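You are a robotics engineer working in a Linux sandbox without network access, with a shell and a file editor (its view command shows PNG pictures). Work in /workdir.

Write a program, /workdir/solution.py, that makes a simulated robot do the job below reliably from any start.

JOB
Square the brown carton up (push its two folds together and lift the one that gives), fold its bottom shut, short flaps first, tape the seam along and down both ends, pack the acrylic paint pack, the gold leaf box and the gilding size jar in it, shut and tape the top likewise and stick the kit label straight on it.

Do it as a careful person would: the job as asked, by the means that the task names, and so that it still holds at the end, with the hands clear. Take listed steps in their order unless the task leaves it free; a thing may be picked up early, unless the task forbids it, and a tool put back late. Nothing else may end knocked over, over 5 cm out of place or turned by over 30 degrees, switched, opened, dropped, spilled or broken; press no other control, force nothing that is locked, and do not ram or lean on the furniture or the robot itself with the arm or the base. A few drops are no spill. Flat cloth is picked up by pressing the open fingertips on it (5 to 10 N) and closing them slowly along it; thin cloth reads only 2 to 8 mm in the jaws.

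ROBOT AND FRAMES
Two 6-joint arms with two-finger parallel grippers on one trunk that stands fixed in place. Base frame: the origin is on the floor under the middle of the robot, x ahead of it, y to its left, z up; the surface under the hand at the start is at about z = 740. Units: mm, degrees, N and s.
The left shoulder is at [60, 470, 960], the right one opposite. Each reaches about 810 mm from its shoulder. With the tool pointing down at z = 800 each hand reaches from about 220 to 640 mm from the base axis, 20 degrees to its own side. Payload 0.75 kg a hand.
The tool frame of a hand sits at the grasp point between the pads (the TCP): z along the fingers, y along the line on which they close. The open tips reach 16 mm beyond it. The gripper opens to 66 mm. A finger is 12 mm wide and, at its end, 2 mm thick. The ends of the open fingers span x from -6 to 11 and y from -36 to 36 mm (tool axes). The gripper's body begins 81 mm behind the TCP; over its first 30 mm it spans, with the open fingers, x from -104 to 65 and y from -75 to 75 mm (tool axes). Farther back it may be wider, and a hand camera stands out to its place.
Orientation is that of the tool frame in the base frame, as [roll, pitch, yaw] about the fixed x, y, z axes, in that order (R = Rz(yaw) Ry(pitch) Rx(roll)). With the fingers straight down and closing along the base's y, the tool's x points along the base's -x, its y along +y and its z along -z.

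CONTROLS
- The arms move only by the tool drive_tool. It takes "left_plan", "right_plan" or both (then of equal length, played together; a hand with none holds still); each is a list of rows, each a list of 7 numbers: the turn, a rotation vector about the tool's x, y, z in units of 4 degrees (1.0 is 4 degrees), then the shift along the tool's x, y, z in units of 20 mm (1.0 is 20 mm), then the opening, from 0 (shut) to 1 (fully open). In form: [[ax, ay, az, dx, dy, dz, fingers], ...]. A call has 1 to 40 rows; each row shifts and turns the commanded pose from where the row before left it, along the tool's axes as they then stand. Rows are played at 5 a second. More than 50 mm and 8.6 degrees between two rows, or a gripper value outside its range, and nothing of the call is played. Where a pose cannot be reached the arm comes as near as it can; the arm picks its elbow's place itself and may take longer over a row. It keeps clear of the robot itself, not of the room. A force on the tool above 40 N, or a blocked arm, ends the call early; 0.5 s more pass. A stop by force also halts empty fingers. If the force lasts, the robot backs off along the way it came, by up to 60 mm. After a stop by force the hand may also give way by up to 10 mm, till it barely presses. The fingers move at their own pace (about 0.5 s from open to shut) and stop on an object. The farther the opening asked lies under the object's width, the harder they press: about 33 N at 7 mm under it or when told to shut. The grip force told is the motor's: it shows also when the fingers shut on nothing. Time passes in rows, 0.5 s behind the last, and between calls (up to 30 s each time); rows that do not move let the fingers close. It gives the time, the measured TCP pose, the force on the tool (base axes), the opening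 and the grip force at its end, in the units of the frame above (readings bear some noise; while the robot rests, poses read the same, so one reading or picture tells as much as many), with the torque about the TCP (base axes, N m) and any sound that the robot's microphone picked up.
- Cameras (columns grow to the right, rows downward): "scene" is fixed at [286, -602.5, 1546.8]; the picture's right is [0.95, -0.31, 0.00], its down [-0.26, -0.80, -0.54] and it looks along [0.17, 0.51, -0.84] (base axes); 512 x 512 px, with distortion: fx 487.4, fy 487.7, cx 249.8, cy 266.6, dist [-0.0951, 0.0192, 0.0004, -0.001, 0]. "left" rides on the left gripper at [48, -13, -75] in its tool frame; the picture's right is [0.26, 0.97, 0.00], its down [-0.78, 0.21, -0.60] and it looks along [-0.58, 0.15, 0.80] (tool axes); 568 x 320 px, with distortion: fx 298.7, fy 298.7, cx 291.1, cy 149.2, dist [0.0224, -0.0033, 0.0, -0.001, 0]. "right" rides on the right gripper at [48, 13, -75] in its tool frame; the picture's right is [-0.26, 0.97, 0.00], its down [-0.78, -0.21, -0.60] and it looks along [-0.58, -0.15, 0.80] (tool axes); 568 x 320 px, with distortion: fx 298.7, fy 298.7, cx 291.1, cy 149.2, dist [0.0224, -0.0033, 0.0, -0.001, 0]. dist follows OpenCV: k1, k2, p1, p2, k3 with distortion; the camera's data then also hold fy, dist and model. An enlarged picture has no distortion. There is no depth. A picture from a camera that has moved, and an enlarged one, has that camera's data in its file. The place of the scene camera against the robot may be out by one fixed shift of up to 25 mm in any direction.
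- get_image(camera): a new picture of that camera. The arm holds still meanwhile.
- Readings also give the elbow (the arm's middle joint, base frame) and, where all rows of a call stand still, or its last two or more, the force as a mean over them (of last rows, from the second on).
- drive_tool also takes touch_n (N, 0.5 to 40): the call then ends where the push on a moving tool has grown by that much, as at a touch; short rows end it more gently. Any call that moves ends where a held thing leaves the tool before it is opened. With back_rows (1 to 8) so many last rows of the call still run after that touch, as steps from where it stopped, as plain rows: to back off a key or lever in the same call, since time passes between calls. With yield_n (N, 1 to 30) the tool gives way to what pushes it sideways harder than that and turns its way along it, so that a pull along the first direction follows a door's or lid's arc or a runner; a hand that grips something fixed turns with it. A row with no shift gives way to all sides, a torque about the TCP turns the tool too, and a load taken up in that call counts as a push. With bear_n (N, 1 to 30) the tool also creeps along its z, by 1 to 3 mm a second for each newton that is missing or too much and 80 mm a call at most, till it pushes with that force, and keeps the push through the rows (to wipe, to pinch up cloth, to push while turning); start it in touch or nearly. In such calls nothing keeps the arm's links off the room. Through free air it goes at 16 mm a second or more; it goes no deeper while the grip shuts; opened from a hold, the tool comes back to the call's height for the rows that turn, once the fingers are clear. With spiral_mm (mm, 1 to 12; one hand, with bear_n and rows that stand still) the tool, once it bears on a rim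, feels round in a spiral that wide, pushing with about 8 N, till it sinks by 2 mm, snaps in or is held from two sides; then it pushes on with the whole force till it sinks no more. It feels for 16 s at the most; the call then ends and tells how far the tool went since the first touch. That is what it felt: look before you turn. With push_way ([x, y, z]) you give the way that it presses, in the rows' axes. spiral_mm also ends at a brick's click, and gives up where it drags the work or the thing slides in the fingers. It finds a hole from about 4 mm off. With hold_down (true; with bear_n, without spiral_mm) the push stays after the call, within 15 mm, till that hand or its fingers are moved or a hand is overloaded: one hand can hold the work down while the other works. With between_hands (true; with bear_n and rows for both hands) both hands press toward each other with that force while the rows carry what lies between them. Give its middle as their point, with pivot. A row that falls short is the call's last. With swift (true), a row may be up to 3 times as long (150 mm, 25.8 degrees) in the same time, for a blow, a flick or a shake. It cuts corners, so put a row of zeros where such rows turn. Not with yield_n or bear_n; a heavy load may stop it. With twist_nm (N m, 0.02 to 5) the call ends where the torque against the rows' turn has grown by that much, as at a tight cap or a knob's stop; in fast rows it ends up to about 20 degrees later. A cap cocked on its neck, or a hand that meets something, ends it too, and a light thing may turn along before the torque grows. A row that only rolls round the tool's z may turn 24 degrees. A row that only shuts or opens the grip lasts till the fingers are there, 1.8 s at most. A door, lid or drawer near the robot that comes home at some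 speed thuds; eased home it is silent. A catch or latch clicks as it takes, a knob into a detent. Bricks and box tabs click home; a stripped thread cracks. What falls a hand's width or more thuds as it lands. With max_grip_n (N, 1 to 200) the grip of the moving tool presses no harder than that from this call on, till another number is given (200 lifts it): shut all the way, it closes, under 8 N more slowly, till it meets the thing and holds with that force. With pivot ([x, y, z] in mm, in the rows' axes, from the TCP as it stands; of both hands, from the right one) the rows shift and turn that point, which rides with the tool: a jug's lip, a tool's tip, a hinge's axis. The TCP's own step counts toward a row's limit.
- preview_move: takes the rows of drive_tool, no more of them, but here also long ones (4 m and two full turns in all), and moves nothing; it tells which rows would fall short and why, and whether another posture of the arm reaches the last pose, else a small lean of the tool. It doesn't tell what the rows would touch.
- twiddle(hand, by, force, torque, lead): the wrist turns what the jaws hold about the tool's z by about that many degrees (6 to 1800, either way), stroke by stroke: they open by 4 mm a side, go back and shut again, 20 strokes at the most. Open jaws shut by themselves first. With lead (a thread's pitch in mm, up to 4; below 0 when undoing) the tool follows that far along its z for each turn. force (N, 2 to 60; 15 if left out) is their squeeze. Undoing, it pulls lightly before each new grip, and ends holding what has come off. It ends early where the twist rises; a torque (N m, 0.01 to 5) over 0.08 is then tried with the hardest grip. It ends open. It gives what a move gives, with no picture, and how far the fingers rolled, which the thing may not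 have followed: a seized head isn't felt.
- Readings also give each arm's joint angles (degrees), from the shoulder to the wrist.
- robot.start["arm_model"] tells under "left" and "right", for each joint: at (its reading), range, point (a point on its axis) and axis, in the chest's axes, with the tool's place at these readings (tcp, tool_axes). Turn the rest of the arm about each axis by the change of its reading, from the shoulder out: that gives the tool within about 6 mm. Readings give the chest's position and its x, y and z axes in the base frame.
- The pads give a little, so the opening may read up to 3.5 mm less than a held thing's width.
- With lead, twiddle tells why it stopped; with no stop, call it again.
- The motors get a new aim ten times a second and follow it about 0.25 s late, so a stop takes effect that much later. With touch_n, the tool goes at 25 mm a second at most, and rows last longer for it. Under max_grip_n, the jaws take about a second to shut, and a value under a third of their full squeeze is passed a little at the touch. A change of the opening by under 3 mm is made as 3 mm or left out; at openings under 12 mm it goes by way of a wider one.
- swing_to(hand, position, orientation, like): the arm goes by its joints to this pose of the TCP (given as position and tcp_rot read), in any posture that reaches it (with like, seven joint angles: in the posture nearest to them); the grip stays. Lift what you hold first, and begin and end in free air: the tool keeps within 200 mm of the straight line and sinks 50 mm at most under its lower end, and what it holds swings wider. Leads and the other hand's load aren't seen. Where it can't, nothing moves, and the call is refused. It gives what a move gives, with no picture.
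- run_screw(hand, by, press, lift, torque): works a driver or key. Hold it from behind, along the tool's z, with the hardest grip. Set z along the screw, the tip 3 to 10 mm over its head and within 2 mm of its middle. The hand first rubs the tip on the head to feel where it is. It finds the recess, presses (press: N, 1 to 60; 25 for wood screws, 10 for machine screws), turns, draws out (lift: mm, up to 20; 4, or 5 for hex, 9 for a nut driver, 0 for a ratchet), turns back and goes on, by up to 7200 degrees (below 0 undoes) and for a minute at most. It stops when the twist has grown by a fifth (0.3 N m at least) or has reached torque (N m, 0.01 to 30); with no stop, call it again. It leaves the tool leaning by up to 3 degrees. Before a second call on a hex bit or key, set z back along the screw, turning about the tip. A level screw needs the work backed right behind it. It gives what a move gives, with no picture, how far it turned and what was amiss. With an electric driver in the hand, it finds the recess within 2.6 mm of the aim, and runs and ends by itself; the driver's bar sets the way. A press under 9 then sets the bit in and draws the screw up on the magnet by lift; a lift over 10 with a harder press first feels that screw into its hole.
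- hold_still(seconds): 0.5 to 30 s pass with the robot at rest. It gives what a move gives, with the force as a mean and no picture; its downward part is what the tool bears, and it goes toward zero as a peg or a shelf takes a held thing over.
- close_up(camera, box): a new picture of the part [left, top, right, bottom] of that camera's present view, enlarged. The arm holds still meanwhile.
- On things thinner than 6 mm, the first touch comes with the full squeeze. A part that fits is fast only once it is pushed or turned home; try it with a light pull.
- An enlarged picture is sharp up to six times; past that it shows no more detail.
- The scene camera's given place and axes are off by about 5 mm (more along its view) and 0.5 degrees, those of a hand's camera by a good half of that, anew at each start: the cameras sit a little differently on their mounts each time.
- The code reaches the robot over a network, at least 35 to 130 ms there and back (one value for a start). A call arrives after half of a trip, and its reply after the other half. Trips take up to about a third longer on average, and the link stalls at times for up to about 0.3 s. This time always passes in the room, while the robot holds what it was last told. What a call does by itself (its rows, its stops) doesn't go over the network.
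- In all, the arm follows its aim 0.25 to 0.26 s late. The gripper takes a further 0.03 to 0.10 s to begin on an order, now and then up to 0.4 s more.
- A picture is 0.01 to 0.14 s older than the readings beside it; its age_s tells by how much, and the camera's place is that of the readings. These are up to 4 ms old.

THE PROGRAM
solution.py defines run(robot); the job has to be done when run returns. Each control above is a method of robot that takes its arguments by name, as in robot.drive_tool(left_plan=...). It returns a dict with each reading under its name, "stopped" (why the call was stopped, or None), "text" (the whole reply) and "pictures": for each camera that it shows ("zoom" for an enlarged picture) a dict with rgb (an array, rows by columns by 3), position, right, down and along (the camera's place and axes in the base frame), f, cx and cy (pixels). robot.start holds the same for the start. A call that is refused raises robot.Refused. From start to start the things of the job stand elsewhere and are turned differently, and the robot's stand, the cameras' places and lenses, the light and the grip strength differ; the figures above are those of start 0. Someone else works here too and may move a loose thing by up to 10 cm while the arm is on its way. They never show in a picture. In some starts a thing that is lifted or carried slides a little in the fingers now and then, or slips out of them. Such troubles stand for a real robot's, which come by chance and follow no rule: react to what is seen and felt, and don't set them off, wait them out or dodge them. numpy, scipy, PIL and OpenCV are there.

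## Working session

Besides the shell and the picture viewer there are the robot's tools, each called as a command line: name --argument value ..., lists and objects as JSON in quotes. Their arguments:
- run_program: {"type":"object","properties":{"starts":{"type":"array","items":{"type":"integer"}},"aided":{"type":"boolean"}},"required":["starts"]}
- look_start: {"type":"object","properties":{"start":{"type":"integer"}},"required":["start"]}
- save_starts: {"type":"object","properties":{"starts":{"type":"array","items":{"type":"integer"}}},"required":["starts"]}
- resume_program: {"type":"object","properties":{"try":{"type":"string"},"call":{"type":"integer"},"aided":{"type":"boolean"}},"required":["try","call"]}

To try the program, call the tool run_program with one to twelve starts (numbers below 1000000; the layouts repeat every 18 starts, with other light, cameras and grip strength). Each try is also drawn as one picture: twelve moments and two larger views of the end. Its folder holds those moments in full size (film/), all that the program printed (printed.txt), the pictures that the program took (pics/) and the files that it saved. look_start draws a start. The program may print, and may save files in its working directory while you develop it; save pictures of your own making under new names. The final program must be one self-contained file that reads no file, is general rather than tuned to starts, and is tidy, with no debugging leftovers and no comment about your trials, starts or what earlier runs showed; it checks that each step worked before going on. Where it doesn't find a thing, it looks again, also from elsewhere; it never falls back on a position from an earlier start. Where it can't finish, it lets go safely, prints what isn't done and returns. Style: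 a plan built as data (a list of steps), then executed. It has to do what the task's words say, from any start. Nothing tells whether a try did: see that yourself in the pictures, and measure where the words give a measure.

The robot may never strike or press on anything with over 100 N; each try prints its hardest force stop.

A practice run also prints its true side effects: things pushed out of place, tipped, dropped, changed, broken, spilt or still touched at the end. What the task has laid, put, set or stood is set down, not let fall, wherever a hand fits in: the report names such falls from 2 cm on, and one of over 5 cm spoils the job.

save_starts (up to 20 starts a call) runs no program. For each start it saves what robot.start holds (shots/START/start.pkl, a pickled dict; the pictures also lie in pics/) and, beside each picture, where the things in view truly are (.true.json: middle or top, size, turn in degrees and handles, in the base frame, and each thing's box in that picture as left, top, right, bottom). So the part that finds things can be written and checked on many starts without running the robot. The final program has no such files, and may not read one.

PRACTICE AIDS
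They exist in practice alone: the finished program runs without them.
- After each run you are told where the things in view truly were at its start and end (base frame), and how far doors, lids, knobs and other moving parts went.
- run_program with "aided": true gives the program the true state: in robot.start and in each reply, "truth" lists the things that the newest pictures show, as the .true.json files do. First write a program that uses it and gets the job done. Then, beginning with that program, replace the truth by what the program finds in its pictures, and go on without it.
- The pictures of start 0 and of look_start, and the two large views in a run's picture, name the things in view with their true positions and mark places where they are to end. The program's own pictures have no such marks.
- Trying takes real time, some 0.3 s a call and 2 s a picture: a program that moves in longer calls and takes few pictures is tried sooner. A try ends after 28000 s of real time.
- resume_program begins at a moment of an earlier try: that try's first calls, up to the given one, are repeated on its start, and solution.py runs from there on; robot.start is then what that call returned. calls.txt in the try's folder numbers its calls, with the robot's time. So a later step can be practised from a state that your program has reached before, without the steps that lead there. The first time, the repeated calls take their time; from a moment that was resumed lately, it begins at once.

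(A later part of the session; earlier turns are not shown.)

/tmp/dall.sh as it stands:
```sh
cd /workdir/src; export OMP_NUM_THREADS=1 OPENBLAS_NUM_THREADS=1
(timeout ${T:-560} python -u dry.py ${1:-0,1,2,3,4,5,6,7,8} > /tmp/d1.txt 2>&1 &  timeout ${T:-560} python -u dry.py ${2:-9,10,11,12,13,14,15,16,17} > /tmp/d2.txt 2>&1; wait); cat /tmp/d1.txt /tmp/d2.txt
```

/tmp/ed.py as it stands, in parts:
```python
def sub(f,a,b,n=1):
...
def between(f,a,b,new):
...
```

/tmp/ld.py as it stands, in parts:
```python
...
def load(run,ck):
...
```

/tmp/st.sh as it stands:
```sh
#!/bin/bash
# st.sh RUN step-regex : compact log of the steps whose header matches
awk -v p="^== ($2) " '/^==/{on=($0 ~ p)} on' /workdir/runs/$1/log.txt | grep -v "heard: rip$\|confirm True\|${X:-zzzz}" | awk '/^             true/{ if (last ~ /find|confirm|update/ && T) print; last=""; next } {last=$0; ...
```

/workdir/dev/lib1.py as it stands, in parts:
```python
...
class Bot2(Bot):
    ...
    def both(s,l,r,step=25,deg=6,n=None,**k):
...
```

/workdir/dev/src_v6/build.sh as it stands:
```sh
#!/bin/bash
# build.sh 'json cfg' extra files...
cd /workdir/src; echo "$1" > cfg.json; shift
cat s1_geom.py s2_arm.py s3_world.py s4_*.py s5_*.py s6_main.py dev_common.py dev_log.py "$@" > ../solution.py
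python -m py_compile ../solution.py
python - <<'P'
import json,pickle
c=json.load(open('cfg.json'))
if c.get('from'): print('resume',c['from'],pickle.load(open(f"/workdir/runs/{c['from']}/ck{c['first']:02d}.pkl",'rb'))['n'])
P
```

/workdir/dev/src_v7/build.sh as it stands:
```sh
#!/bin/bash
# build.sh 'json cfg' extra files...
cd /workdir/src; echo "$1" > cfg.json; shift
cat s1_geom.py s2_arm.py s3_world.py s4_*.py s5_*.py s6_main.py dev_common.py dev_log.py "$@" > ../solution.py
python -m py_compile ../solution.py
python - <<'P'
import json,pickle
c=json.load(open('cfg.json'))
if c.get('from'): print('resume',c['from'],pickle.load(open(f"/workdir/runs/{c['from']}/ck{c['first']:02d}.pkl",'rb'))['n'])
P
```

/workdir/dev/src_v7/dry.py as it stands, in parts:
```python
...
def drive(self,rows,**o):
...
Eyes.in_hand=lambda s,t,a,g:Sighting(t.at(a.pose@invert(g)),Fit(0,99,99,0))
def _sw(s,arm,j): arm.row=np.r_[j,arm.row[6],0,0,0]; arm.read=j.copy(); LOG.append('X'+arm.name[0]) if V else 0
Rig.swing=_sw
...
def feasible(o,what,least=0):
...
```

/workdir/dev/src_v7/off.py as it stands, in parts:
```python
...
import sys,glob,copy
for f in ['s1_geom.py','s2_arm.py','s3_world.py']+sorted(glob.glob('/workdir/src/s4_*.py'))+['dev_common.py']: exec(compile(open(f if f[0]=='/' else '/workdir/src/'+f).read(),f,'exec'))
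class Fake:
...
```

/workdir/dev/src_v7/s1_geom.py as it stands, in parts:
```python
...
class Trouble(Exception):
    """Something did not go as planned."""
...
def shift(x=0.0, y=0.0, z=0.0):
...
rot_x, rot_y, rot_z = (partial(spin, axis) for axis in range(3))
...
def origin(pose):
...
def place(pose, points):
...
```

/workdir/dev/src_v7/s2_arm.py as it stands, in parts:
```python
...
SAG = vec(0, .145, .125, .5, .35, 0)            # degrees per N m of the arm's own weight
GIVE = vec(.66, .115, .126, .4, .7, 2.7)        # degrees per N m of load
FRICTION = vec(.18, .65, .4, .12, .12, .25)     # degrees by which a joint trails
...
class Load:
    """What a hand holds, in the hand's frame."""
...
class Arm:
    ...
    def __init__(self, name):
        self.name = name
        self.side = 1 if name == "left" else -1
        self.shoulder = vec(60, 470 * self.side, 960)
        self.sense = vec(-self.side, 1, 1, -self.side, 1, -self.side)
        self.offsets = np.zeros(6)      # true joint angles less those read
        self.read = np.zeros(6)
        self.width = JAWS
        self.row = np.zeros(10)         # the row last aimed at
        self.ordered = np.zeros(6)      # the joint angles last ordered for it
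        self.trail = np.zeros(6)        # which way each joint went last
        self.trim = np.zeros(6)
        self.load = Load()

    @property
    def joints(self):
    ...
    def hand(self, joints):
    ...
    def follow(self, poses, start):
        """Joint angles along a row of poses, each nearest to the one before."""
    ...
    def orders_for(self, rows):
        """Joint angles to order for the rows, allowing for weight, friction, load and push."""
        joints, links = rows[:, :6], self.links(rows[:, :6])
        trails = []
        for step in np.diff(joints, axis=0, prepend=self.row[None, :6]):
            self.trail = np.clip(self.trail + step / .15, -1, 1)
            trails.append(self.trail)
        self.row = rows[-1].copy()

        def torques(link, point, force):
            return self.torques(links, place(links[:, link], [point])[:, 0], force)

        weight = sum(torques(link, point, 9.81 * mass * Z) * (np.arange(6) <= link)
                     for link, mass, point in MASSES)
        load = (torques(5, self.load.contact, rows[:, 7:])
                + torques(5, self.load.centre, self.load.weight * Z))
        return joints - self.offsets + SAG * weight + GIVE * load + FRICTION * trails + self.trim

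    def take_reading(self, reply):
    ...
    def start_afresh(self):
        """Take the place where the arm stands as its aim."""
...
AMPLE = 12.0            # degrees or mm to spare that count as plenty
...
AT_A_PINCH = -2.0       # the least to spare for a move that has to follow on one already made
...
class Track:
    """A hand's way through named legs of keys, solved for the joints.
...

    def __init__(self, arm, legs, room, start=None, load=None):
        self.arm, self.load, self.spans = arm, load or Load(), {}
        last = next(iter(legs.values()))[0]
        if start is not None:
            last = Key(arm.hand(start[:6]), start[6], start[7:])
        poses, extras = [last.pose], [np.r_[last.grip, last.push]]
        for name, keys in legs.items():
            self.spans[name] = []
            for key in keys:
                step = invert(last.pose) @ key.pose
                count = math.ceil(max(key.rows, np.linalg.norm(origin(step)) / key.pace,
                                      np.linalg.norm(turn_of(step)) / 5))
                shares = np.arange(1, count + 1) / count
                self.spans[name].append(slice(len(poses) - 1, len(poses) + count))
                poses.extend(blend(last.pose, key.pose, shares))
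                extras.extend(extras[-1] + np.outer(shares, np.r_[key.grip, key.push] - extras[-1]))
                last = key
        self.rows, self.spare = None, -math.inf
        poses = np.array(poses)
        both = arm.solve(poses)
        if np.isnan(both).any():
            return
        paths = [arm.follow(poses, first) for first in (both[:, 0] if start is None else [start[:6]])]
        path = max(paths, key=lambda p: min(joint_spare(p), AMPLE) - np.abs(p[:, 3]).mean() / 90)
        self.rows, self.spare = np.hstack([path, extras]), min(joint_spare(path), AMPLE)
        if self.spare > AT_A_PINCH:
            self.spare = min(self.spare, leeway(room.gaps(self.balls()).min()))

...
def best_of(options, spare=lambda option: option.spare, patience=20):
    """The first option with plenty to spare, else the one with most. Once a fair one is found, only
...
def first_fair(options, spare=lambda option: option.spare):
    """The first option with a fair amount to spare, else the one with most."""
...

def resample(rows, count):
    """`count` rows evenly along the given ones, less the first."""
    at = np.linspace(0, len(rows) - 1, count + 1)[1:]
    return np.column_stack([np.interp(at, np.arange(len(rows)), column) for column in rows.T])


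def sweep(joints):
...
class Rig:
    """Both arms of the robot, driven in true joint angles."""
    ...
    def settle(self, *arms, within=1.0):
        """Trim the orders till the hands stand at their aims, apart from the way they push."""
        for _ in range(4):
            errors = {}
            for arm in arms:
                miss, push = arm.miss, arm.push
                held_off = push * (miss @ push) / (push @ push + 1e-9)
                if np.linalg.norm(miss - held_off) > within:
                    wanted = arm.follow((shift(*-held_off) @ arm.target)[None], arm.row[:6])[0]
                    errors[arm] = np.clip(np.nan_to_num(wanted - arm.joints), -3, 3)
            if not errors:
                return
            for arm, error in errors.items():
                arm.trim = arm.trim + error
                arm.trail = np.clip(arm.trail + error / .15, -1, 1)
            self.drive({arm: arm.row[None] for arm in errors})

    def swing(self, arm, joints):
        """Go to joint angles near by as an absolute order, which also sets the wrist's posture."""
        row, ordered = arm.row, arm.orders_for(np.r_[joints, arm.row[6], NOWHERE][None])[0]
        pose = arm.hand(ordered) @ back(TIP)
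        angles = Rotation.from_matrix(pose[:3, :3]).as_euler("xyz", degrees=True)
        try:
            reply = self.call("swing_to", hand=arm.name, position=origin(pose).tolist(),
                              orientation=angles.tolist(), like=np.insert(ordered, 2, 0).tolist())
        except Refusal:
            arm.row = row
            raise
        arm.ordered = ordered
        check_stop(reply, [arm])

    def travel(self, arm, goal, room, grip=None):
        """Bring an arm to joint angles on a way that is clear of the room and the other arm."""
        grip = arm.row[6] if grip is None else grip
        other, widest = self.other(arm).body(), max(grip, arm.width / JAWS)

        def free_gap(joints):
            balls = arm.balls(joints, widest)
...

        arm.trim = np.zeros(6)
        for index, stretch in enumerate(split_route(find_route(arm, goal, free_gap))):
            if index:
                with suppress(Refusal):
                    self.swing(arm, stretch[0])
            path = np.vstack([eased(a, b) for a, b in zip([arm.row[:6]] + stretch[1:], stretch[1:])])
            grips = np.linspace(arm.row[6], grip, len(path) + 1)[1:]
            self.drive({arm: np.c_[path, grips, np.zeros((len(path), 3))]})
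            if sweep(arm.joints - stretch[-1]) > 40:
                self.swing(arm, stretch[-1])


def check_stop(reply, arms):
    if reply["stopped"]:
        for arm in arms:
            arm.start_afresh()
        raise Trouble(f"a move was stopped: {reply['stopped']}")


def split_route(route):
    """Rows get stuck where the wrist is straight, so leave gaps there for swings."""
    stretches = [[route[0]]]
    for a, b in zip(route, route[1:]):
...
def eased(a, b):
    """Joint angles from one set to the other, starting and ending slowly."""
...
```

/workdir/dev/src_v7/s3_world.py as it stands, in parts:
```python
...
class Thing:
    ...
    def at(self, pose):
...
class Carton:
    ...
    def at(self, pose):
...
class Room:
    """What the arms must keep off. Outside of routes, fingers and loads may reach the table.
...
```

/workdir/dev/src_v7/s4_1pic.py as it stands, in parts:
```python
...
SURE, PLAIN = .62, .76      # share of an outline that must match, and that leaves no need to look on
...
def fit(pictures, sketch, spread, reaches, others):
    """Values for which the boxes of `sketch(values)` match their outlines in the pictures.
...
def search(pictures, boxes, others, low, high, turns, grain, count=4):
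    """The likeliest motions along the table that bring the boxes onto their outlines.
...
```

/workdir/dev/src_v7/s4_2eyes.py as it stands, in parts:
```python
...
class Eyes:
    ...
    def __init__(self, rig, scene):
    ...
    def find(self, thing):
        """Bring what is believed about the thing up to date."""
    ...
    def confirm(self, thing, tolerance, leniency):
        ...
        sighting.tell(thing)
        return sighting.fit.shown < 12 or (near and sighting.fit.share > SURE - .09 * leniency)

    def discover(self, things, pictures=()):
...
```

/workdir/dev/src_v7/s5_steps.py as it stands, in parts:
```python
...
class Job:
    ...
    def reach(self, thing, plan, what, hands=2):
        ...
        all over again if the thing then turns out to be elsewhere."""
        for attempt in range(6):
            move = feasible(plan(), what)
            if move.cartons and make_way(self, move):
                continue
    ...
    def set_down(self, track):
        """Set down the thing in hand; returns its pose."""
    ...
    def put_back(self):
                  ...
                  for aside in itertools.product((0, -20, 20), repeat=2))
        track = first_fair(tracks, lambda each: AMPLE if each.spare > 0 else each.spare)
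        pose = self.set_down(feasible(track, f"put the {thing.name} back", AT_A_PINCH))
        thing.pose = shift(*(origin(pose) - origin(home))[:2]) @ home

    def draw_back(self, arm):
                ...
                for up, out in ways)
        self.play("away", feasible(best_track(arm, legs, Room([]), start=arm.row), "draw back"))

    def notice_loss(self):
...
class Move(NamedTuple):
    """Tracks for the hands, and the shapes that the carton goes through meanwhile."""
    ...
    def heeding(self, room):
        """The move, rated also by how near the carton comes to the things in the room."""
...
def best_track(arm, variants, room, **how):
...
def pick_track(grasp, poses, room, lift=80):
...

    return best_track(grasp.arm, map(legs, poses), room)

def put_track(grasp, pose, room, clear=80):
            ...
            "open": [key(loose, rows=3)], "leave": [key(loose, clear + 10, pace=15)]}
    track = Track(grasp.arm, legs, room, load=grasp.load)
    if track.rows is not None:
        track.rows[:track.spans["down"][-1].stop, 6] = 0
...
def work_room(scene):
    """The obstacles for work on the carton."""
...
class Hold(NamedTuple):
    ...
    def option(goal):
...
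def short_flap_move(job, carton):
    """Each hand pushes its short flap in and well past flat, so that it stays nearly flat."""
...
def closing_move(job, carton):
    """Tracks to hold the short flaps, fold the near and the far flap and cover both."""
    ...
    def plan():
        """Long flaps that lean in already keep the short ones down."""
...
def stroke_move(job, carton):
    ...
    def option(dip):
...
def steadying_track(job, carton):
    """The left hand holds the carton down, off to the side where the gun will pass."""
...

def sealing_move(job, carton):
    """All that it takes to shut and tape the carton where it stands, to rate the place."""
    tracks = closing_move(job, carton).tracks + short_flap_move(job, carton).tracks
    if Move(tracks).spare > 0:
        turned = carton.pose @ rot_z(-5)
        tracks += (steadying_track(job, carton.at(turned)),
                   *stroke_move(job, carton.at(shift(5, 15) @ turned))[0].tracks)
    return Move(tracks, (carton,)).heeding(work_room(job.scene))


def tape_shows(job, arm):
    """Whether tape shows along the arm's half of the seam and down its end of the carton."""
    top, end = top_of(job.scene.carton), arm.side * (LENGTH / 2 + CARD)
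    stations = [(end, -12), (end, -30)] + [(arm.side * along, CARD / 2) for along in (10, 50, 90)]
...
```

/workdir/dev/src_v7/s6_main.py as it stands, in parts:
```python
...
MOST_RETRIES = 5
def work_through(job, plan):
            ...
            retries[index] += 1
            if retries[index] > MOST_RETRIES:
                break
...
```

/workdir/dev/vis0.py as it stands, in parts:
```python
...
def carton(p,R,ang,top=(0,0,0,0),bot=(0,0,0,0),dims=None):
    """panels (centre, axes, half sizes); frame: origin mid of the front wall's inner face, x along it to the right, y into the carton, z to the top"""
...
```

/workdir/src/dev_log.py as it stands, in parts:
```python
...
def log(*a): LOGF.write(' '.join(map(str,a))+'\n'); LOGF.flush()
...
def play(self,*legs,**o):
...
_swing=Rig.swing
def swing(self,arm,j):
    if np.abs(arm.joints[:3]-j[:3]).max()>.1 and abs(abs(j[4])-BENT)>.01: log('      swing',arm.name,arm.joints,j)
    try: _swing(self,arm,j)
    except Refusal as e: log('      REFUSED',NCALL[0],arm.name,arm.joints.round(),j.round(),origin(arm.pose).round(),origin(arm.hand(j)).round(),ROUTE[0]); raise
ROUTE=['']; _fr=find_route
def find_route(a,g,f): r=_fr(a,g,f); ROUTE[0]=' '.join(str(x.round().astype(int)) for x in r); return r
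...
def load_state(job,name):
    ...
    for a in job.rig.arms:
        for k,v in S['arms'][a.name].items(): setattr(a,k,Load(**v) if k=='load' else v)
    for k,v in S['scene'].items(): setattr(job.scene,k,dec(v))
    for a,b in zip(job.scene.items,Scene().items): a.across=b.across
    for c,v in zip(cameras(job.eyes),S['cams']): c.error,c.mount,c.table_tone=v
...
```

```bash
cd /workdir; grep -n "Setback" runs/102_start98/log.txt | cut -c1-150; T=1 W=190 /tmp/st.sh 102_start98 '13|14' | head -60
```

```text
174:!! Setback at 'pack the gold leaf box': the hand does not get round the gold leaf box
194:!! Setback at 'pack the gold leaf box': the jaws have missed the gold leaf box
214:!! Setback at 'pack the gold leaf box': the jaws have missed the gold leaf box
234:!! Setback at 'pack the gold leaf box': the jaws have missed the gold leaf box
267:!! Setback at 'pack the gilding size jar': a move was stopped: stopped in row 6 (left hand): the held thing left the tool; the commanded pose is n
== 13 pack the acrylic paint pack (call 523, t 1086)
 534 lift l [447 268 833] e[-0.6 0.2 -1.5] r0.5 F[0 0 -6] w51.2
 538 down l [310 23 764] e[-0.9 2.4 -2] r0.7 F[-8 12 1] w51.2
 540 find None [159/186 d0.9 n2 p3] up [331.4 -17.8 792.2] az 90.9 tilt 0 sh 91 fl [-31 -34 -33 -35] [90 90 90 90]
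 true up [331.8 -17 792.3] az 90.8 tilt 0 sh 92 fl [-32 -35 -35 -35] [90 90 90 90]
 547 item_shows True (2 calls)
== 14 pack the gold leaf box (call 549, t 1141)
!! Setback at 'pack the gold leaf box': the hand does not get round the gold leaf box
 true up [333.3 -14.8 792.7] az 91.4 tilt 1 sh 92 fl [0 -35 0 0] [0 90 0 0]
 565 away r [177 -673 1078] e[1.2 -1.7 -3.7] r0.3 F[0 5 -4] w66.1
 566 away l [350 455 756] e[0.1 2.4 -1.6] r1.0 F[0 1 2] w66.1
 566 find None [92/93 d1.2 n1 p1] up [330.9 -18.7 792.2] az 90.5 tilt 0 sh 92 fl [-31 -34 -33 -35] [90 90 90 90]
 true up [332.3 -17.2 792.7] az 91.2 tilt 1 sh 92 fl [0 -35 0 0] [0 90 0 0]
 567 find None [91/95 d1.1 n1 p1] up [331.2 -20 792.2] az 90.5 tilt 0 sh 93 fl [-30 -33 -33 -35] [90 90 90 90]
 true up [332.3 -17.2 792.7] az 91.2 tilt 1 sh 92 fl [0 -35 0 0] [0 90 0 0]
 568 find None [90/97 d1.1 n1 p1] up [331.3 -20.1 792.2] az 90.5 tilt 0 sh 94 fl [-31 -33 -33 -35] [90 90 90 90]
 true up [332.3 -17.2 792.7] az 91.2 tilt 1 sh 92 fl [0 -35 0 0] [0 90 0 0]
 569 find None [91/97 d1.1 n1 p1] up [331.3 -20 792.2] az 90.5 tilt 0 sh 94 fl [-31 -33 -33 -35] [90 90 90 90]
 true up [332.3 -17.2 792.7] az 91.2 tilt 1 sh 92 fl [0 -35 0 0] [0 90 0 0]
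 570 find None [91/97 d1.0 n1 p1] up [331.3 -20 792.2] az 90.5 tilt 0 sh 94 fl [-31 -33 -33 -35] [90 90 90 90]
 true up [332.3 -17.2 792.7] az 91.2 tilt 1 sh 92 fl [0 -35 0 0] [0 90 0 0]
 571 item_shows True (4 calls)
 575 find None [89/97 d1.1 n1 p2] up [331.5 -19.7 792.2] az 90.7 tilt 0 sh 94 fl [-31 -32 -33 -36] [90 90 90 90]
 true up [331.9 -17 792.2] az 90.8 tilt 0 sh 92 fl [-32 -35 -35 -35] [90 90 90 0]
== 14 pack the gold leaf box (call 577, t 1184)
!! Setback at 'pack the gold leaf box': the jaws have missed the gold leaf box
 true up [333.3 -14.8 792.7] az 91.4 tilt 1 sh 92 fl [0 -35 0 0] [0 90 0 0]
 594 away r [177 -673 1079] e[1 -1.5 -2.8] r0.2 F[-1 4 -5] w66.1
 595 away l [346 453 757] e[-3.1 -0.5 -1.4] r0.5 F[1 -1 1] w12.0
 595 find None [90/97 d1.0 n1 p1] up [331.3 -19.8 792.2] az 90.5 tilt 0 sh 94 fl [-31 -33 -33 -35] [90 90 90 90]
 true up [332.3 -17.2 792.7] az 91.2 tilt 1 sh 92 fl [0 -35 0 0] [0 90 0 0]
 596 find None [91/97 d1.1 n1 p1] up [331.2 -20 792.2] az 90.5 tilt 0 sh 94 fl [-31 -33 -33 -35] [90 90 90 90]
 true up [332.3 -17.2 792.7] az 91.2 tilt 1 sh 92 fl [0 -35 0 0] [0 90 0 0]
 597 find None [91/97 d1.0 n1 p1] up [331.3 -20 792.2] az 90.5 tilt 0 sh 94 fl [-31 -33 -33 -35] [90 90 90 90]
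 true up [332.3 -17.2 792.7] az 91.2 tilt 1 sh 92 fl [0 -35 0 0] [0 90 0 0]
 598 find None [91/97 d1.1 n1 p1] up [331.3 -20 792.2] az 90.5 tilt 0 sh 94 fl [-31 -33 -33 -35] [90 90 90 90]
 true up [332.3 -17.2 792.7] az 91.2 tilt 1 sh 92 fl [0 -35 0 0] [0 90 0 0]
 599 find None [91/97 d1.1 n1 p1] up [331.2 -19.9 792.2] az 90.5 tilt 0 sh 94 fl [-31 -33 -33 -35] [90 90 90 90]
 true up [332.3 -17.2 792.7] az 91.2 tilt 1 sh 92 fl [0 -35 0 0] [0 90 0 0]
 600 item_shows True (4 calls)
 604 find None [92/101 d1.1 n1 p2] up [331 -20.2 792.2] az 90.8 tilt 0 sh 94 fl [-30 -31 -33 -35] [90 90 90 90]
 true up [331.9 -17 792.2] az 90.8 tilt 0 sh 92 fl [-32 -35 -35 -35] [90 90 90 0]
== 14 pack the gold leaf box (call 606, t 1229)
!! Setback at 'pack the gold leaf box': the jaws have missed the gold leaf box
 true up [333.3 -14.8 792.7] az 91.4 tilt 1 sh 92 fl [0 -35 0 0] [0 90 0 0]
 620 away r [177 -674 1079] e[0.7 -2.6 -2.9] r0.3 F[-3 3 -5] w66.1
 621 away l [348 454 756] e[-1.5 1.3 -2.2] r0.3 F[0 1 2] w12.0
 621 find None [88/97 d1.0 n1 p1] up [331.4 -20 792.2] az 90.5 tilt 0 sh 94 fl [-31 -33 -33 -35] [90 90 90 90]
 true up [332.3 -17.2 792.7] az 91.2 tilt 1 sh 92 fl [0 -35 0 0] [0 90 0 0]
 622 find None [89/97 d1.1 n1 p1] up [331.3 -20.1 792.2] az 90.5 tilt 0 sh 94 fl [-31 -33 -33 -35] [90 90 90 90]
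 true up [332.3 -17.2 792.7] az 91.2 tilt 1 sh 92 fl [0 -35 0 0] [0 90 0 0]
 623 find None [91/97 d1.1 n1 p1] up [331.2 -19.9 792.2] az 90.5 tilt 0 sh 93 fl [-31 -33 -33 -35] [90 90 90 90]
 true up [332.3 -17.2 792.7] az 91.2 tilt 1 sh 92 fl [0 -35 0 0] [0 90 0 0]
 624 find None [91/97 d1.1 n1 p1] up [331.3 -20 792.2] az 90.5 tilt 0 sh 94 fl [-31 -33 -33 -35] [90 90 90 90]
 true up [332.3 -17.2 792.7] az 91.2 tilt 1 sh 92 fl [0 -35 0 0] [0 90 0 0]
 625 find None [91/97 d1.1 n1 p1] up [331.2 -20 792.2] az 90.5 tilt 0 sh 94 fl [-31 -33 -33 -35] [90 90 90 90]
 true up [332.3 -17.2 792.7] az 91.2 tilt 1 sh 92 fl [0 -35 0 0] [0 90 0 0]
 626 item_shows True (4 calls)
 630 find None [95/105 d1.1 n1 p2] up [330.6 -20.7 792.2] az 90.5 tilt 0 sh 93 fl [-31 -34 -33 -34] [90 90 90 90]
 true up [331.9 -17 792.2] az 90.8 tilt 0 sh 92 fl [-32 -35 -35 -35] [90 90 90 0]
```

```bash
cd /workdir; sed -n 160,262p runs/102_start98/log.txt | grep -v "^             true\|find None.*up \[\|true up" | cut -c1-170; ls runs/102_start98 | grep "look_05[5-9]\|look_06[0-5]" | tr '\n' ' '
```

```text
   513 spread   l [325 136 865] e[-1.3 -1.5  0.7] r0.4 F[ 4 -8  3] w0.0 | r [ 332 -170  865] e[-1.6  0.2  0.2] r0.4 F[-1  3  7] w0.0
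== 13 pack the acrylic paint pack (call 523, t 1086, real 1673)
     525 confirm True [36/37 d1.7 n1 p2] acrylic paint pack [429.9 275.2] -23 err [ 0.8 -0. ] 0.5
     529 confirm True [42/42 d1.2 n1 p2] acrylic paint pack [430.  275.1] -22 err [ 0.9 -0. ] 0.9
   534 lift     l [447 268 833] e[-0.6  0.2 -1.5] r0.5 F[ 0  0 -6] w51.2
   538 down     l [310  23 764] e[-0.9  2.4 -2. ] r0.7 F[-8 12  1] w51.2
     547 item_shows True (2 calls)
== 14 pack the gold leaf box (call 549, t 1141, real 1728)
     553 confirm True [8/8 d4.2 n1 p2] gold leaf box [337.9 453.1] 0 err [-1.8  1.6] 0.4
     560 confirm True [0/10 d15.0 n1 p2] gold leaf box [337.9 453.1] 0 err [-24.6  63.7] -0.6
!! Setback at 'pack the gold leaf box': the hand does not get round the gold leaf box
   565 away     r [ 177 -673 1078] e[ 1.2 -1.7 -3.7] r0.3 F[ 0  5 -4] w66.1
   566 away     l [350 455 756] e[ 0.1  2.4 -1.6] r1.0 F[0 1 2] w66.1
     571 item_shows True (4 calls)
== 14 pack the gold leaf box (call 577, t 1184, real 1769)
     581 confirm True [0/8 d15.0 n1 p2] gold leaf box [337.9 453.1] 0 err [-28.6  72.7] -4.6
     588 confirm True [0/8 d15.0 n1 p2] gold leaf box [337.9 453.1] 0 err [-28.6  72.7] -4.6
!! Setback at 'pack the gold leaf box': the jaws have missed the gold leaf box
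   594 away     r [ 177 -673 1079] e[ 1.  -1.5 -2.8] r0.2 F[-1  4 -5] w66.1
   595 away     l [346 453 757] e[-3.1 -0.5 -1.4] r0.5 F[ 1 -1  1] w12.0
     600 item_shows True (4 calls)
== 14 pack the gold leaf box (call 606, t 1229, real 1812)
     610 confirm True [0/8 d15.0 n1 p2] gold leaf box [337.9 453.1] 0 err [-29.6  72.7] -4.6
     614 confirm True [0/10 d15.0 n1 p2] gold leaf box [337.9 453.1] 0 err [-29.6  72.7] -4.6
!! Setback at 'pack the gold leaf box': the jaws have missed the gold leaf box
   620 away     r [ 177 -674 1079] e[ 0.7 -2.6 -2.9] r0.3 F[-3  3 -5] w66.1
   621 away     l [348 454 756] e[-1.5  1.3 -2.2] r0.3 F[0 1 2] w12.0
     626 item_shows True (4 calls)
== 14 pack the gold leaf box (call 632, t 1271, real 1851)
     636 confirm True [0/8 d15.0 n1 p2] gold leaf box [337.9 453.1] 0 err [-29.6  72.7] -4.6
     641 confirm True [0/9 d15.0 n1 p2] gold leaf box [337.9 453.1] 0 err [-29.6  72.7] -4.6
!! Setback at 'pack the gold leaf box': the jaws have missed the gold leaf box
   647 away     r [ 178 -673 1078] e[ 1.2 -1.7 -3.3] r0.3 F[-2  3 -5] w66.1
   648 away     l [350 453 757] e[ 0.8  0.  -0.6] r0.5 F[0 0 1] w12.3
     653 item_shows True (4 calls)
== 14 pack the gold leaf box (call 659, t 1312, real 1890)
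     663 confirm True [0/8 d15.0 n1 p2] gold leaf box [337.9 453.1] 0 err [-29.6  72.7] -4.6
     670 confirm False [0/14 d15.0 n1 p2] gold leaf box [337.9 453.1] 0 err [-29.6  72.7] -4.6
     673 find None [47/51 d1.2 n5 p2] gold leaf box [365.8 381.7] 3 err [-1.7  1.3] -2.2
     681 confirm True [18/18 d3.1 n1 p2] gold leaf box [365.8 381.7] 3 err [-1.7  1.3] -2.2
     688 confirm True [21/24 d2.7 n1 p2] gold leaf box [365.8 381.7] 3 err [-1.7  1.3] -2.2
   693 lift     l [379 383 839] e[1.3 0.7 1.1] r0.3 F[ 0  0 -6] w51.0
   698 down     l [291 -57 772] e[-1.2 -0.3  0.7] r0.3 F[ 2 -3  3] w51.0
     707 item_shows True (2 calls)
== 15 pack the gilding size jar (call 709, t 1392, real 1967)
look_0553_confirm.jpg look_0560_confirm.jpg look_0566_find.jpg look_0567_find.jpg look_0568_find.jpg look_0569_find.jpg look_0570_find.jpg look_0571_item_shows.jpg look_0575_find.jpg look_0581_confirm.jpg look_0588_confirm.jpg look_0595_find.jpg look_0596_find.jpg look_0597_find.jpg look_0598_find.jpg look_0599_find.jpg look_0600_item_shows.jpg look_0604_find.jpg look_0610_confirm.jpg look_0614_confirm.jpg look_0621_find.jpg look_0622_find.jpg look_0623_find.jpg look_0624_find.jpg look_0625_find.jpg look_0626_item_shows.jpg look_0630_find.jpg look_0636_confirm.jpg look_0641_confirm.jpg look_0648_find.jpg look_0649_find.jpg look_0650_find.jpg look_0651_find.jpg look_0652_find.jpg look_0653_item_shows.jpg look_0657_find.jpg 
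```

```bash
cd /workdir; cat runs/09[6-9]*/log.txt runs/10[0-2]*/log.txt | grep " confirm " | python -c "
import sys,re
for l in sys.stdin:
    m=re.search(r'confirm (\w+) \[(\d+)/(\d+) d(\S+)',l)
    if m and int(m[3])<16: print(re.sub(r'\s+',' ',l)[:120])
"; grep -n "^SURE\|^PLAIN\|SURE, PLAIN" src/*.py; grep -n "class Fit" -A32 src/s4_1pic.py
```

```text
 530 confirm True [9/11 d15.0 n1 p2] gold leaf box [289.3 457. ] 2 err [ 2.2 -1.1] 0.9 
 560 confirm True [5/6 d4.4 n1 p2] gilding size jar [570.9 455.7] 0 err [ 3.8 -1.7] 0.0 
 529 confirm True [10/10 d2.5 n1 p2] gold leaf box [348.1 416.8] -1 err [1.5 3.2] 0.1 
 536 confirm True [12/12 d3.2 n1 p2] gold leaf box [348.1 416.8] -1 err [1.5 3.2] 0.1 
 564 confirm True [9/11 d2.3 n1 p2] gilding size jar [440.8 413.6] 0 err [ 1.2 -0.7] 0.0 
 589 confirm True [0/6 d15.0 n1 p2] gold leaf box [334.7 513.3] 2 err [-7.8 61.8] 1.2 
 596 confirm False [0/12 d15.0 n1 p2] gold leaf box [334.7 513.3] 2 err [-7.8 61.8] 1.2 
 608 confirm True [8/8 d3.8 n1 p2] gold leaf box [343.9 453. ] -0 err [1.4 1.5] -0.9 
 663 confirm True [11/13 d4.0 n1 p2] gold leaf box [336.6 453.4] -1 err [3. 0.8] 1.3 
 692 confirm True [0/0 d15.0 n1 p2] gilding size jar [313.2 266.7] 0 err [ 0.5 -1.9] 0.0 
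 696 confirm True [7/7 d4.6 n1 p2] gilding size jar [313.2 266.7] 0 err [ 0.5 -1.9] 0.0 
 498 confirm True [15/15 d15.0 n1 p2] gold leaf box [278.2 412.8] -0 err [-0.4 1.3] 0.7 
 520 confirm True [5/6 d4.4 n1 p2] gilding size jar [556.9 408.6] 0 err [-1.7 0.4] 0.0 
 722 confirm True [14/14 d3.6 n1 p2] label feeder [498.9 94.5] 0 err [-0.5 0.5] -0.1 
 752 confirm True [10/13 d15.0 n1 p2] label feeder [498.9 94.2] 0 err [-0.5 0.2] -0.0 
 531 confirm True [5/6 d15.0 n1 p2] gold leaf box [344. 358.1] 0 err [-3.3 -0.3] 0.4 
 538 confirm True [7/7 d4.7 n1 p2] gold leaf box [344. 358.1] 0 err [-3.3 -0.3] 0.4 
 572 confirm True [11/15 d4.7 n1 p2] gilding size jar [441.1 356. ] -0 err [-3.2 -1. ] 0.0 
 614 confirm True [11/11 d15.0 n1 p2] gold leaf box [281.4 458.1] 1 err [2.5 1. ] 0.8 
 620 confirm True [12/12 d15.0 n1 p2] gold leaf box [281.4 458.1] 1 err [2.5 1. ] 0.8 
 640 confirm True [7/8 d2.8 n1 p2] gilding size jar [395.9 455.6] 0 err [ 2. -0.6] 0.0 
 550 confirm True [5/9 d8.3 n1 p2] gilding size jar [458.6 169. ] 0 err [-0.4 -0.5] 0.0 
 396 confirm False [4/12 d15.0 n1 p3] ly [ 367.4 -101.2 818.5] x [ -1.7 100. -0. ] z [100. 1.7 0. ] sh 88 fl [90. 2.] 
 426 confirm True [4/11 d15.0 n1 p3] ly [ 365.9 -100.7 818.5] x [ -2.8 100. -0. ] z [100. 2.8 0. ] sh 88 fl [90. 2.] 
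 532 confirm True [8/8 d4.3 n1 p2] gold leaf box [336.1 349.8] 2 err [-1.8 4.3] -0.5 
 539 confirm True [11/11 d2.5 n1 p2] gold leaf box [336.1 349.8] 2 err [-1.8 4.3] -0.5 
 420 confirm True [14/14 d2.8 n1 p2] acrylic paint pack [331.7 285.9] 79 err [ 0.4 -0.3] 0.3 
 450 confirm False [12/15 d2.2 n1 p2] gold leaf box [495.9 294. ] 46 err [-0.4 -2.2] -0.7 
 491 confirm True [3/5 d8.4 n1 p2] gilding size jar [425.9 177.9] 0 err [ 0.3 -0.7] 0.0 
 496 confirm True [11/11 d3.3 n1 p2] acrylic paint pack [521.1 417.5] 1 err [ 2.1 -0.3] 0.0 
 500 confirm True [12/12 d2.4 n1 p2] acrylic paint pack [521.1 417.5] 1 err [ 2.1 -0.3] 0.0 
 518 confirm True [7/11 d15.0 n1 p2] gold leaf box [292.5 417.2] -0 err [2.5 1.1] -0.1 
 523 confirm True [9/9 d15.0 n1 p2] gold leaf box [292.5 417.2] -0 err [2.5 1.1] -0.1 
 545 confirm True [5/6 d4.4 n1 p2] gilding size jar [393. 413.6] 0 err [ 2.1 -0.4] 0.0 
 560 confirm True [4/5 d6.0 n1 p2] gilding size jar [301.3 413.1] 0 err [-1.7 -1. ] 0.0 
 553 confirm True [7/11 d4.7 n1 p2] gold leaf box [334.6 513. ] -1 err [5. 4.4] -1.0 
 560 confirm True [10/14 d3.0 n1 p2] gold leaf box [334.6 513. ] -1 err [5. 4.4] -1.0 
 584 confirm True [4/5 d5.9 n1 p2] gilding size jar [323.4 302. ] 0 err [ 2.3 -0.5] 0.0 
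 591 confirm True [14/14 d2.4 n1 p2] gilding size jar [323.4 302. ] 0 err [ 2.3 -0.5] 0.0 
 553 confirm True [8/8 d4.2 n1 p2] gold leaf box [337.9 453.1] 0 err [-1.8 1.6] 0.4 
 560 confirm True [0/10 d15.0 n1 p2] gold leaf box [337.9 453.1] 0 err [-24.6 63.7] -0.6 
 581 confirm True [0/8 d15.0 n1 p2] gold leaf box [337.9 453.1] 0 err [-28.6 72.7] -4.6 
 588 confirm True [0/8 d15.0 n1 p2] gold leaf box [337.9 453.1] 0 err [-28.6 72.7] -4.6 
 610 confirm True [0/8 d15.0 n1 p2] gold leaf box [337.9 453.1] 0 err [-29.6 72.7] -4.6 
 614 confirm True [0/10 d15.0 n1 p2] gold leaf box [337.9 453.1] 0 err [-29.6 72.7] -4.6 
 636 confirm True [0/8 d15.0 n1 p2] gold leaf box [337.9 453.1] 0 err [-29.6 72.7] -4.6 
 641 confirm True [0/9 d15.0 n1 p2] gold leaf box [337.9 453.1] 0 err [-29.6 72.7] -4.6 
 663 confirm True [0/8 d15.0 n1 p2] gold leaf box [337.9 453.1] 0 err [-29.6 72.7] -4.6 
 670 confirm False [0/14 d15.0 n1 p2] gold leaf box [337.9 453.1] 0 err [-29.6 72.7] -4.6 
src/s4_1pic.py:126:SURE, PLAIN = .62, .76      # share of an outline that must match, and that leaves no need to look on
207:class Fit(NamedTuple):
208-    values: np.ndarray
209-    matched: int        # spots of the outline that were found where they should be
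210-    shown: int          # spots that were in view
211-    doubt: float        # of the first two values
212-
213-    @property
214-    def share(self):
215-        return (self.matched + 2) / (self.shown + 4)
216-
217-    @property
218-    def score(self):
219-        return 2 * self.matched - self.shown
220-
221-    @property
222-    def sure(self):
223-        return self.share > SURE and self.doubt < 2.2
224-
225-    @property
226-    def plain(self):
227-        return self.share > PLAIN and self.doubt < 1.3
228-
229-
230-def fit(pictures, sketch, spread, reaches, others):
231-    """Values for which the boxes of `sketch(values)` match their outlines in the pictures.
232-
233-    `spread` says how far each value may be expected to lie from zero.
234-    """
235-    free, values = np.flatnonzero(spread), np.zeros(len(spread))
236-    for reach in reaches:
237-        trials = []
238-        for change in [*np.eye(len(spread))[free] * .1, 0]:
239-            trials.append((sketch(values + change), [invert(picture.pose) for picture in pictures]))
```

```bash
cd /workdir/src; python - <<'E'
exec(open('/tmp/ed.py').read())
f='s2_arm.py'
sub(f,"""        self.trim = np.zeros(6)
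        self.load = Load()
""","""        self.trim = np.zeros(6)         # a correction of the orders that holds near one place
        self.trimmed_at = np.zeros(6)
        self.load = Load()
""")
sub(f,"""        return joints - self.offsets + SAG * weight + GIVE * load + FRICTION * trails + self.trim
""","""        return joints - self.offsets + SAG * weight + GIVE * load + FRICTION * trails + self.trim_for(joints)

    def trim_for(self, joints):
        return np.multiply.outer(np.interp(sweep(joints - self.trimmed_at), (120, 300), (1, 0)), self.trim)
""")
sub(f,"""                arm.trim = arm.trim + error
""","""                arm.trim, arm.trimmed_at = arm.trim_for(arm.row[:6]) + error, arm.row[:6]
""")
sub(f,"def __init__(self, arm, legs, room, start=None, load=None):","def __init__(self, arm, legs, room, start=None, load=None, may_flip=True):")
sub(f,"""        paths = [arm.follow(poses, first) for first in (both[:, 0] if start is None else [start[:6]])]
""","""        firsts = both[:1 + may_flip, 0] if start is None else [start[:6]]
        paths = [arm.follow(poses, first) for first in firsts]
""")
sub(f,"""def resample(rows, count):""",'''def first_possible(options):
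    return best_of(options, lambda option: AMPLE if option.spare > 0 else option.spare)


def resample(rows, count):''')
between(f,"        arm.trim = np.zeros(6)\n        for index, stretch","def check_stop",'''        arm.trim = np.zeros(6)
        for _ in range(3):
            if self.take_route(arm, find_route(arm, goal, free_gap), grip):
                return
            arm.start_afresh()
        raise Trouble(f"the {arm.name} arm does not follow its way")

    def take_route(self, arm, route, grip):
        """Tells whether the arm has got to the route's end."""
        for index, stretch in enumerate(split_route(route)):
            if index:
                self.swing(arm, stretch[0])
            path = np.vstack([eased(a, b) for a, b in zip([arm.row[:6]] + stretch[1:], stretch[1:])])
            grips = np.linspace(arm.row[6], grip, len(path) + 1)[1:]
            self.drive({arm: np.c_[path, grips, np.zeros((len(path), 3))]})
            if sweep(arm.joints - stretch[-1]) > 40:
                if np.linalg.norm(arm.miss) > 60 or not self.swing(arm, stretch[-1]):
                    return False
        return True


''')
sub(f,'''        """Go to joint angles near by as an absolute order, which also sets the wrist's posture."""''','''        """Go to joint angles near by as an absolute order, which also sets the wrist's posture;
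        tells whether the robot has taken the order."""''')
sub(f,"""            arm.row = row
            raise
        arm.ordered = ordered
        check_stop(reply, [arm])
""","""            arm.row = row
            return False
        arm.ordered = ordered
        check_stop(reply, [arm])
        return True
""")
f='s5_steps.py'
sub(f,"""        track = first_fair(tracks, lambda each: AMPLE if each.spare > 0 else each.spare)
        pose = self.set_down(feasible(track, f"put the {thing.name} back", AT_A_PINCH))
""","""        pose = self.set_down(feasible(first_possible(tracks), f"put the {thing.name} back", AT_A_PINCH))
""")
sub(f,"""        self.play("away", feasible(best_track(arm, legs, Room([]), start=arm.row), "draw back"))
""","""        tracks = (Track(arm, way, Room([]), start=arm.row) for way in legs)
        self.play("away", feasible(first_possible(tracks), "draw back", -math.inf))
""")
sub(f,"    return best_track(grasp.arm, map(legs, poses), room)","    return best_track(grasp.arm, map(legs, poses), room, may_flip=False)")
sub(f,"    track = Track(grasp.arm, legs, room, load=grasp.load)\n","    track = Track(grasp.arm, legs, room, load=grasp.load, may_flip=False)\n")
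sub(f,'''        for attempt in range(6):
            move = feasible(plan(), what)
''','''        if self.retries:
            self.eyes.find(thing)
        for attempt in range(6):
            move = feasible(plan(), what)
''')
between(f,"def sealing_move(job, carton):","def tape_shows",'''def sealing_move(job, carton):
    """All that it still takes to shut and tape the carton where it stands, to rate the place."""
    *folding, cover = closing_move(job, carton).tracks
    tracks, shut = (cover,), carton
    if carton.flaps[0].min() < 70:
        tracks += (*folding, *short_flap_move(job, carton).tracks)
        shut = carton.at(shift(5, 15) @ carton.pose @ rot_z(-5))
    if Move(tracks).spare > 0:
        tracks += (steadying_track(job, shut), *stroke_move(job, shut)[0].tracks)
    return Move(tracks, (carton,)).heeding(work_room(job.scene))


''')
f='s4_2eyes.py'
sub(f,"""        return sighting.fit.shown < 12 or (near and sighting.fit.share > SURE - .09 * leniency)
""","""        hidden = sighting.fit.shown < min(12, 4 + 3 * sighting.fit.matched + leniency)
        return hidden or (near and sighting.fit.share > SURE - .09 * leniency)
""")
f='s6_main.py'
sub(f,"            if retries[index] > MOST_RETRIES:","            if retries[index] > MOST_RETRIES or job.held:")
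f='dev_log.py'
sub(f,"""    try: _swing(self,arm,j)
    except Refusal as e: log('      REFUSED',NCALL[0],arm.name,arm.joints.round(),j.round(),origin(arm.pose).round(),origin(arm.hand(j)).round(),ROUTE[0]); raise
""","""    r=_swing(self,arm,j)
    if not r: log('      REFUSED',NCALL[0],arm.name,arm.joints.round(),j.round(),origin(arm.pose).round(),origin(arm.hand(j)).round(),ROUTE[0])
    return r
_tr=Rig.take_route
def take_route(s,arm,*a):
    r=_tr(s,arm,*a)
    if not r: log('      STUCK',NCALL[0],arm.name,arm.joints.round(),arm.row[:6].round(),ROUTE[0])
    return r
Rig.take_route=take_route
""")
sub('dry.py',"LOG.append('X'+arm.name[0]) if V else 0","LOG.append('X'+arm.name[0]) if V else 0; LOG.append('LOADFLIP '+STEP[0]) if len(arm.load.balls) else 0; return True")
E
grep -n "Refusal" s*.py; sed -n '/^def require/,/^$/p;/^class Trouble/,/^def /p' s1_geom.py | head -30
```

```text
s1_geom.py:25:class Refusal(Trouble):
s2_arm.py:379:            raise Refusal(f"{control} was refused: {refusal}") from None
s2_arm.py:438:        except Refusal:
class Trouble(Exception):
    """Something did not go as planned."""


class Refusal(Trouble):
    """The robot has refused a call."""


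class NoWay(Trouble):
    """An arm cannot get to where it is wanted."""


def require(condition, complaint):
def require(condition, complaint):
    if not condition:
        raise Trouble(complaint)
```

```bash
cd /workdir; (T=1500 /tmp/dall.sh > /tmp/dall.out 2>&1 &) ; T=1 W=200 /tmp/st.sh 102_start101 '0|1' | head -30
```

```text
== 0 find the things (call 0, t 0)
 calibrated 2805 2940 21
 calibrated 2788 2921 21
 edges 225.0 345.0 gauge [5.8 -0.7 0] -0.4 offs [0.5 0.6 -0.6 -1.3 -1.1 -0.8] [1.4 -0.2 -0.1 -4.3 -0.5 4.6]
 ly [528.7 -286.9 746.1] x [2.3 -100 0] z [-100 -2.3 0] sh 2 fl [0 0]
 tape gun [430.4 -648.6] -6 err [0.8 0.3] -0.6
 label feeder [549.3 -13.3] 1 err [-1.2 0.5] 0.1
 leaflet [669.9 -368.4] -4
 acrylic paint pack [381.2 101.2] -72 err [-2.2 0.7] -1.2
 gold leaf box [330 -67.1] -52 err [-0 1] -0.1
 gilding size jar [546.1 106.1] 0 err [-3.3 0.9] 0.0
== 1 lay the flat carton ready (call 65, t 184)
 78 lift l [381 102 832] e[0.3 0.8 -1.6] r0.5 F[0 0 -5] w51.4
 83 down l [314 308 755] e[-1 0.5 0.4] r0.4 F[0 0 2] w51.4
 85 find None [43/46 d1.1 n1 p2] acrylic paint pack [314.8 308.1] 1 err [-1.2 1.1] 1.9
 101 lift l [330 -65 832] e[0.2 2.2 -5.8] r0.5 F[0 0 -5] w48.7
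 105 down l [466 307 760] e[0.8 0.4 0.8] r0.3 F[2 -1 4] w48.7
 107 find None [57/65 d1.0 n2 p2] gold leaf box [469.4 307.7] -2 err [-1.6 0.9] -1.3
 true ly [528.7 -286.9 746.2] x [2.4 -100 -0.1] z [-100 -2.4 0] sh 2 fl [0 0]
 130 take l [425 -137 758] e[-0.5 -3 4.1] r0.7 F[-3 2 12] w0.0 | r [515 -402 758] e[3.4 0.8 3.8] r0.8 F[-9 0 16] w0.0
 131 move l [298 -26 749] e[3.9 5.4 -5] r1.3 F[5 -6 -4] w0.0 | r [321 -315 756] e[5.5 -3.2 1.6] r1.1 F[8 0 2] w0.0
 136 find None [416/436 d0.4 n1 p3] ly [443.4 -286.2 746.1] x [-86.6 -50 0] z [-50 86.6 0] sh 2 fl [0 0]
 true ly [443.6 -285.2 746.3] x [-86.7 -49.8 -0.1] z [-49.8 86.7 0] sh 2 fl [0 0]
!! Setback at 'lay the flat carton ready': it has not worked
 true ly [439.2 -284.2 746.3] x [-86.4 -50.4 -0.1] z [-50.4 86.4 0] sh 2 fl [0 0]
 150 away r [371 -229 1049] e[0.7 -1.1 0] r0.5 F[1 -1 -6] w66.0
 151 away l [317 -36 1046] e[1.1 1.3 -1.9] r0.1 F[2 0 -4] w65.5
 151 find None [453/469 d0.4 n1 p3] ly [443.5 -286.3 746.1] x [-86.6 -50 0] z [-50 86.6 0] sh 2 fl [0 0]
 true ly [443.5 -285.2 746.3] x [-86.7 -49.8 -0.1] z [-49.8 86.7 0] sh 2 fl [0 0]
== 1 lay the flat carton ready (call 154, t 341)
```

```bash
cd /workdir/src; python - <<'E'
exec(open('/tmp/ed.py').read())
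sub('dev_log.py',"""        for k,v in S['arms'][a.name].items(): setattr(a,k,Load(**v) if k=='load' else v)
""","""        for k,v in S['arms'][a.name].items(): setattr(a,k,Load(**v) if k=='load' else v)
        if 'trimmed_at' not in S['arms'][a.name]: a.trimmed_at=a.row[:6].copy()
""")
E
./build.sh '{"rec":1,"from":"102_start101","first":1,"upto":2,"setbacks":0,"q":1,"split":["move"],"chunk":1,"snap":["take","move"],"zoom":[150,60,450,360]}'
```

```text
resume 102_start101 65
```

resume_program --try "102_start101" --call 65 --aided true

```text
start 101: the program ran to its end; ended at 333 s after 96 calls; force stops 0; side effects: none; picture: runs/105_start101/film.png
truly, at the start (base frame, mm): acrylic paint pack middle [376.0, 101.0, 754.0], turned -70.0 degrees; brown carton inside top [478.0, -212.0, 818.0], turned -88.0 degrees; gold leaf box middle [324.0, -68.0, 756.0], turned 129.0 degrees; gilding size jar middle [542.0, 107.0, 760.0], turned 46.0 degrees; kit label middle [544.0, -12.0, 815.0], turned -89.0 degrees; brown carton back bottom flap middle [438.0, -363.0, 751.0], turned to 0.0 degrees (shut 90.0, open 0.0); brown carton right bottom flap middle [443.0, -393.0, 744.0], turned to -0.0 degrees (shut 90.0, open 0.0); brown carton back wall middle [527.0, -360.0, 751.0], turned to 178.0 degrees (shut 90.0, open 0.0); brown carton right wall middle [528.0, -390.0, 744.0], turned to 2.0 degrees (shut 90.0, open 0.0); label feeder middle [570.0, -11.0, 777.0], turned -89.0 degrees; brown carton back top flap middle [615.0, -357.0, 751.0], turned to 0.0 degrees (shut 90.0, open 0.0); brown carton right top flap middle [612.0, -388.0, 744.0], turned to -0.0 degrees (shut 90.0, open 0.0); brown carton front bottom flap middle [433.0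, -213.0, 742.0], turned to 0.0 degrees (shut 90.0, open 0.0); brown carton left bottom flap middle [436.0, -183.0, 748.0], turned to 0.0 degrees (shut 90.0, open 0.0); brown carton left wall middle [521.0, -180.0, 748.0], turned to 2.0 degrees (shut 90.0, open 0.0); red tape gun middle [428.0, -648.0, 769.0], turned -5.0 degrees
truly, at the end (base frame, mm): brown carton middle [509.0, -253.0, 742.0], turned -150.0 degrees; acrylic paint pack middle [314.0, 304.0, 754.0], turned 1.0 degrees; brown carton inside top [487.0, -214.0, 819.0], turned -150.0 degrees; gold leaf box middle [463.0, 306.0, 756.0], turned -179.0 degrees; gilding size jar middle [542.0, 107.0, 760.0], turned 46.0 degrees; kit label middle [544.0, -12.0, 815.0], turned -89.0 degrees; brown carton right bottom flap middle [311.0, -268.0, 744.0], turned to 0.0 degrees (shut 90.0, open 0.0); brown carton right wall middle [353.0, -342.0, 744.0], turned to 2.0 degrees (shut 90.0, open 0.0); brown carton back bottom flap middle [335.0, -250.0, 751.0], turned to 0.0 degrees (shut 90.0, open 0.0); brown carton back wall middle [379.0, -327.0, 751.0], turned to 178.0 degrees (shut 90.0, open 0.0); brown carton right top flap middle [395.0, -416.0, 744.0], turned to 0.0 degrees (shut 90.0, open 0.0); brown carton back top flap middle [423.0, -404.0, 751.0], turned to -0.1 degrees (shut 90.0, open 0.0); brown carton front bottom flap middle [465.0, -176.0, 742.0], turned to -0.0 degrees (shut 90.0, open 0.0); brown carton left bottom flap middle [493.0, -164.0, 748.0], turned to 0.4 degrees (shut 90.0, open 0.0); brown carton left wall middle [535.0, -238.0, 748.0], turned to 2.0 degrees (shut 90.0, open 0.0); brown carton front top flap middle [553.0, -330.0, 742.0], turned to 0.0 degrees (shut 90.0, open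 0.0)
truly, parts that move: brown carton back bottom flap turns from 90 (shut) to 0 (open) degrees: 0 at the start, 0 to 0 on the way, 0 at the end; brown carton right bottom flap turns from 90 (shut) to 0 (open) degrees: -0 at the start, -0 to -0 on the way, 0 at the end; brown carton back wall turns from 90 (shut) to 0 (open) degrees: 178 at the start, 178 to 178 on the way, 178 at the end; brown carton right wall turns from 90 (shut) to 0 (open) degrees: 2 at the start, 2 to 2 on the way, 2 at the end; brown carton back top flap turns from 90 (shut) to 0 (open) degrees: 0 at the start, -0.1 to 0 on the way, -0.1 at the end; brown carton right top flap turns from 90 (shut) to 0 (open) degrees: -0 at the start, -0 to -0 on the way, 0 at the end; brown carton front bottom flap turns from 90 (shut) to 0 (open) degrees: 0 at the start, -0.1 to 0 on the way, -0 at the end; brown carton left bottom flap turns from 90 (shut) to 0 (open) degrees: 0 at the start, 0 to 0.5 on the way, 0.4 at the end
Setback at 'lay the flat carton ready': it has not worked
```

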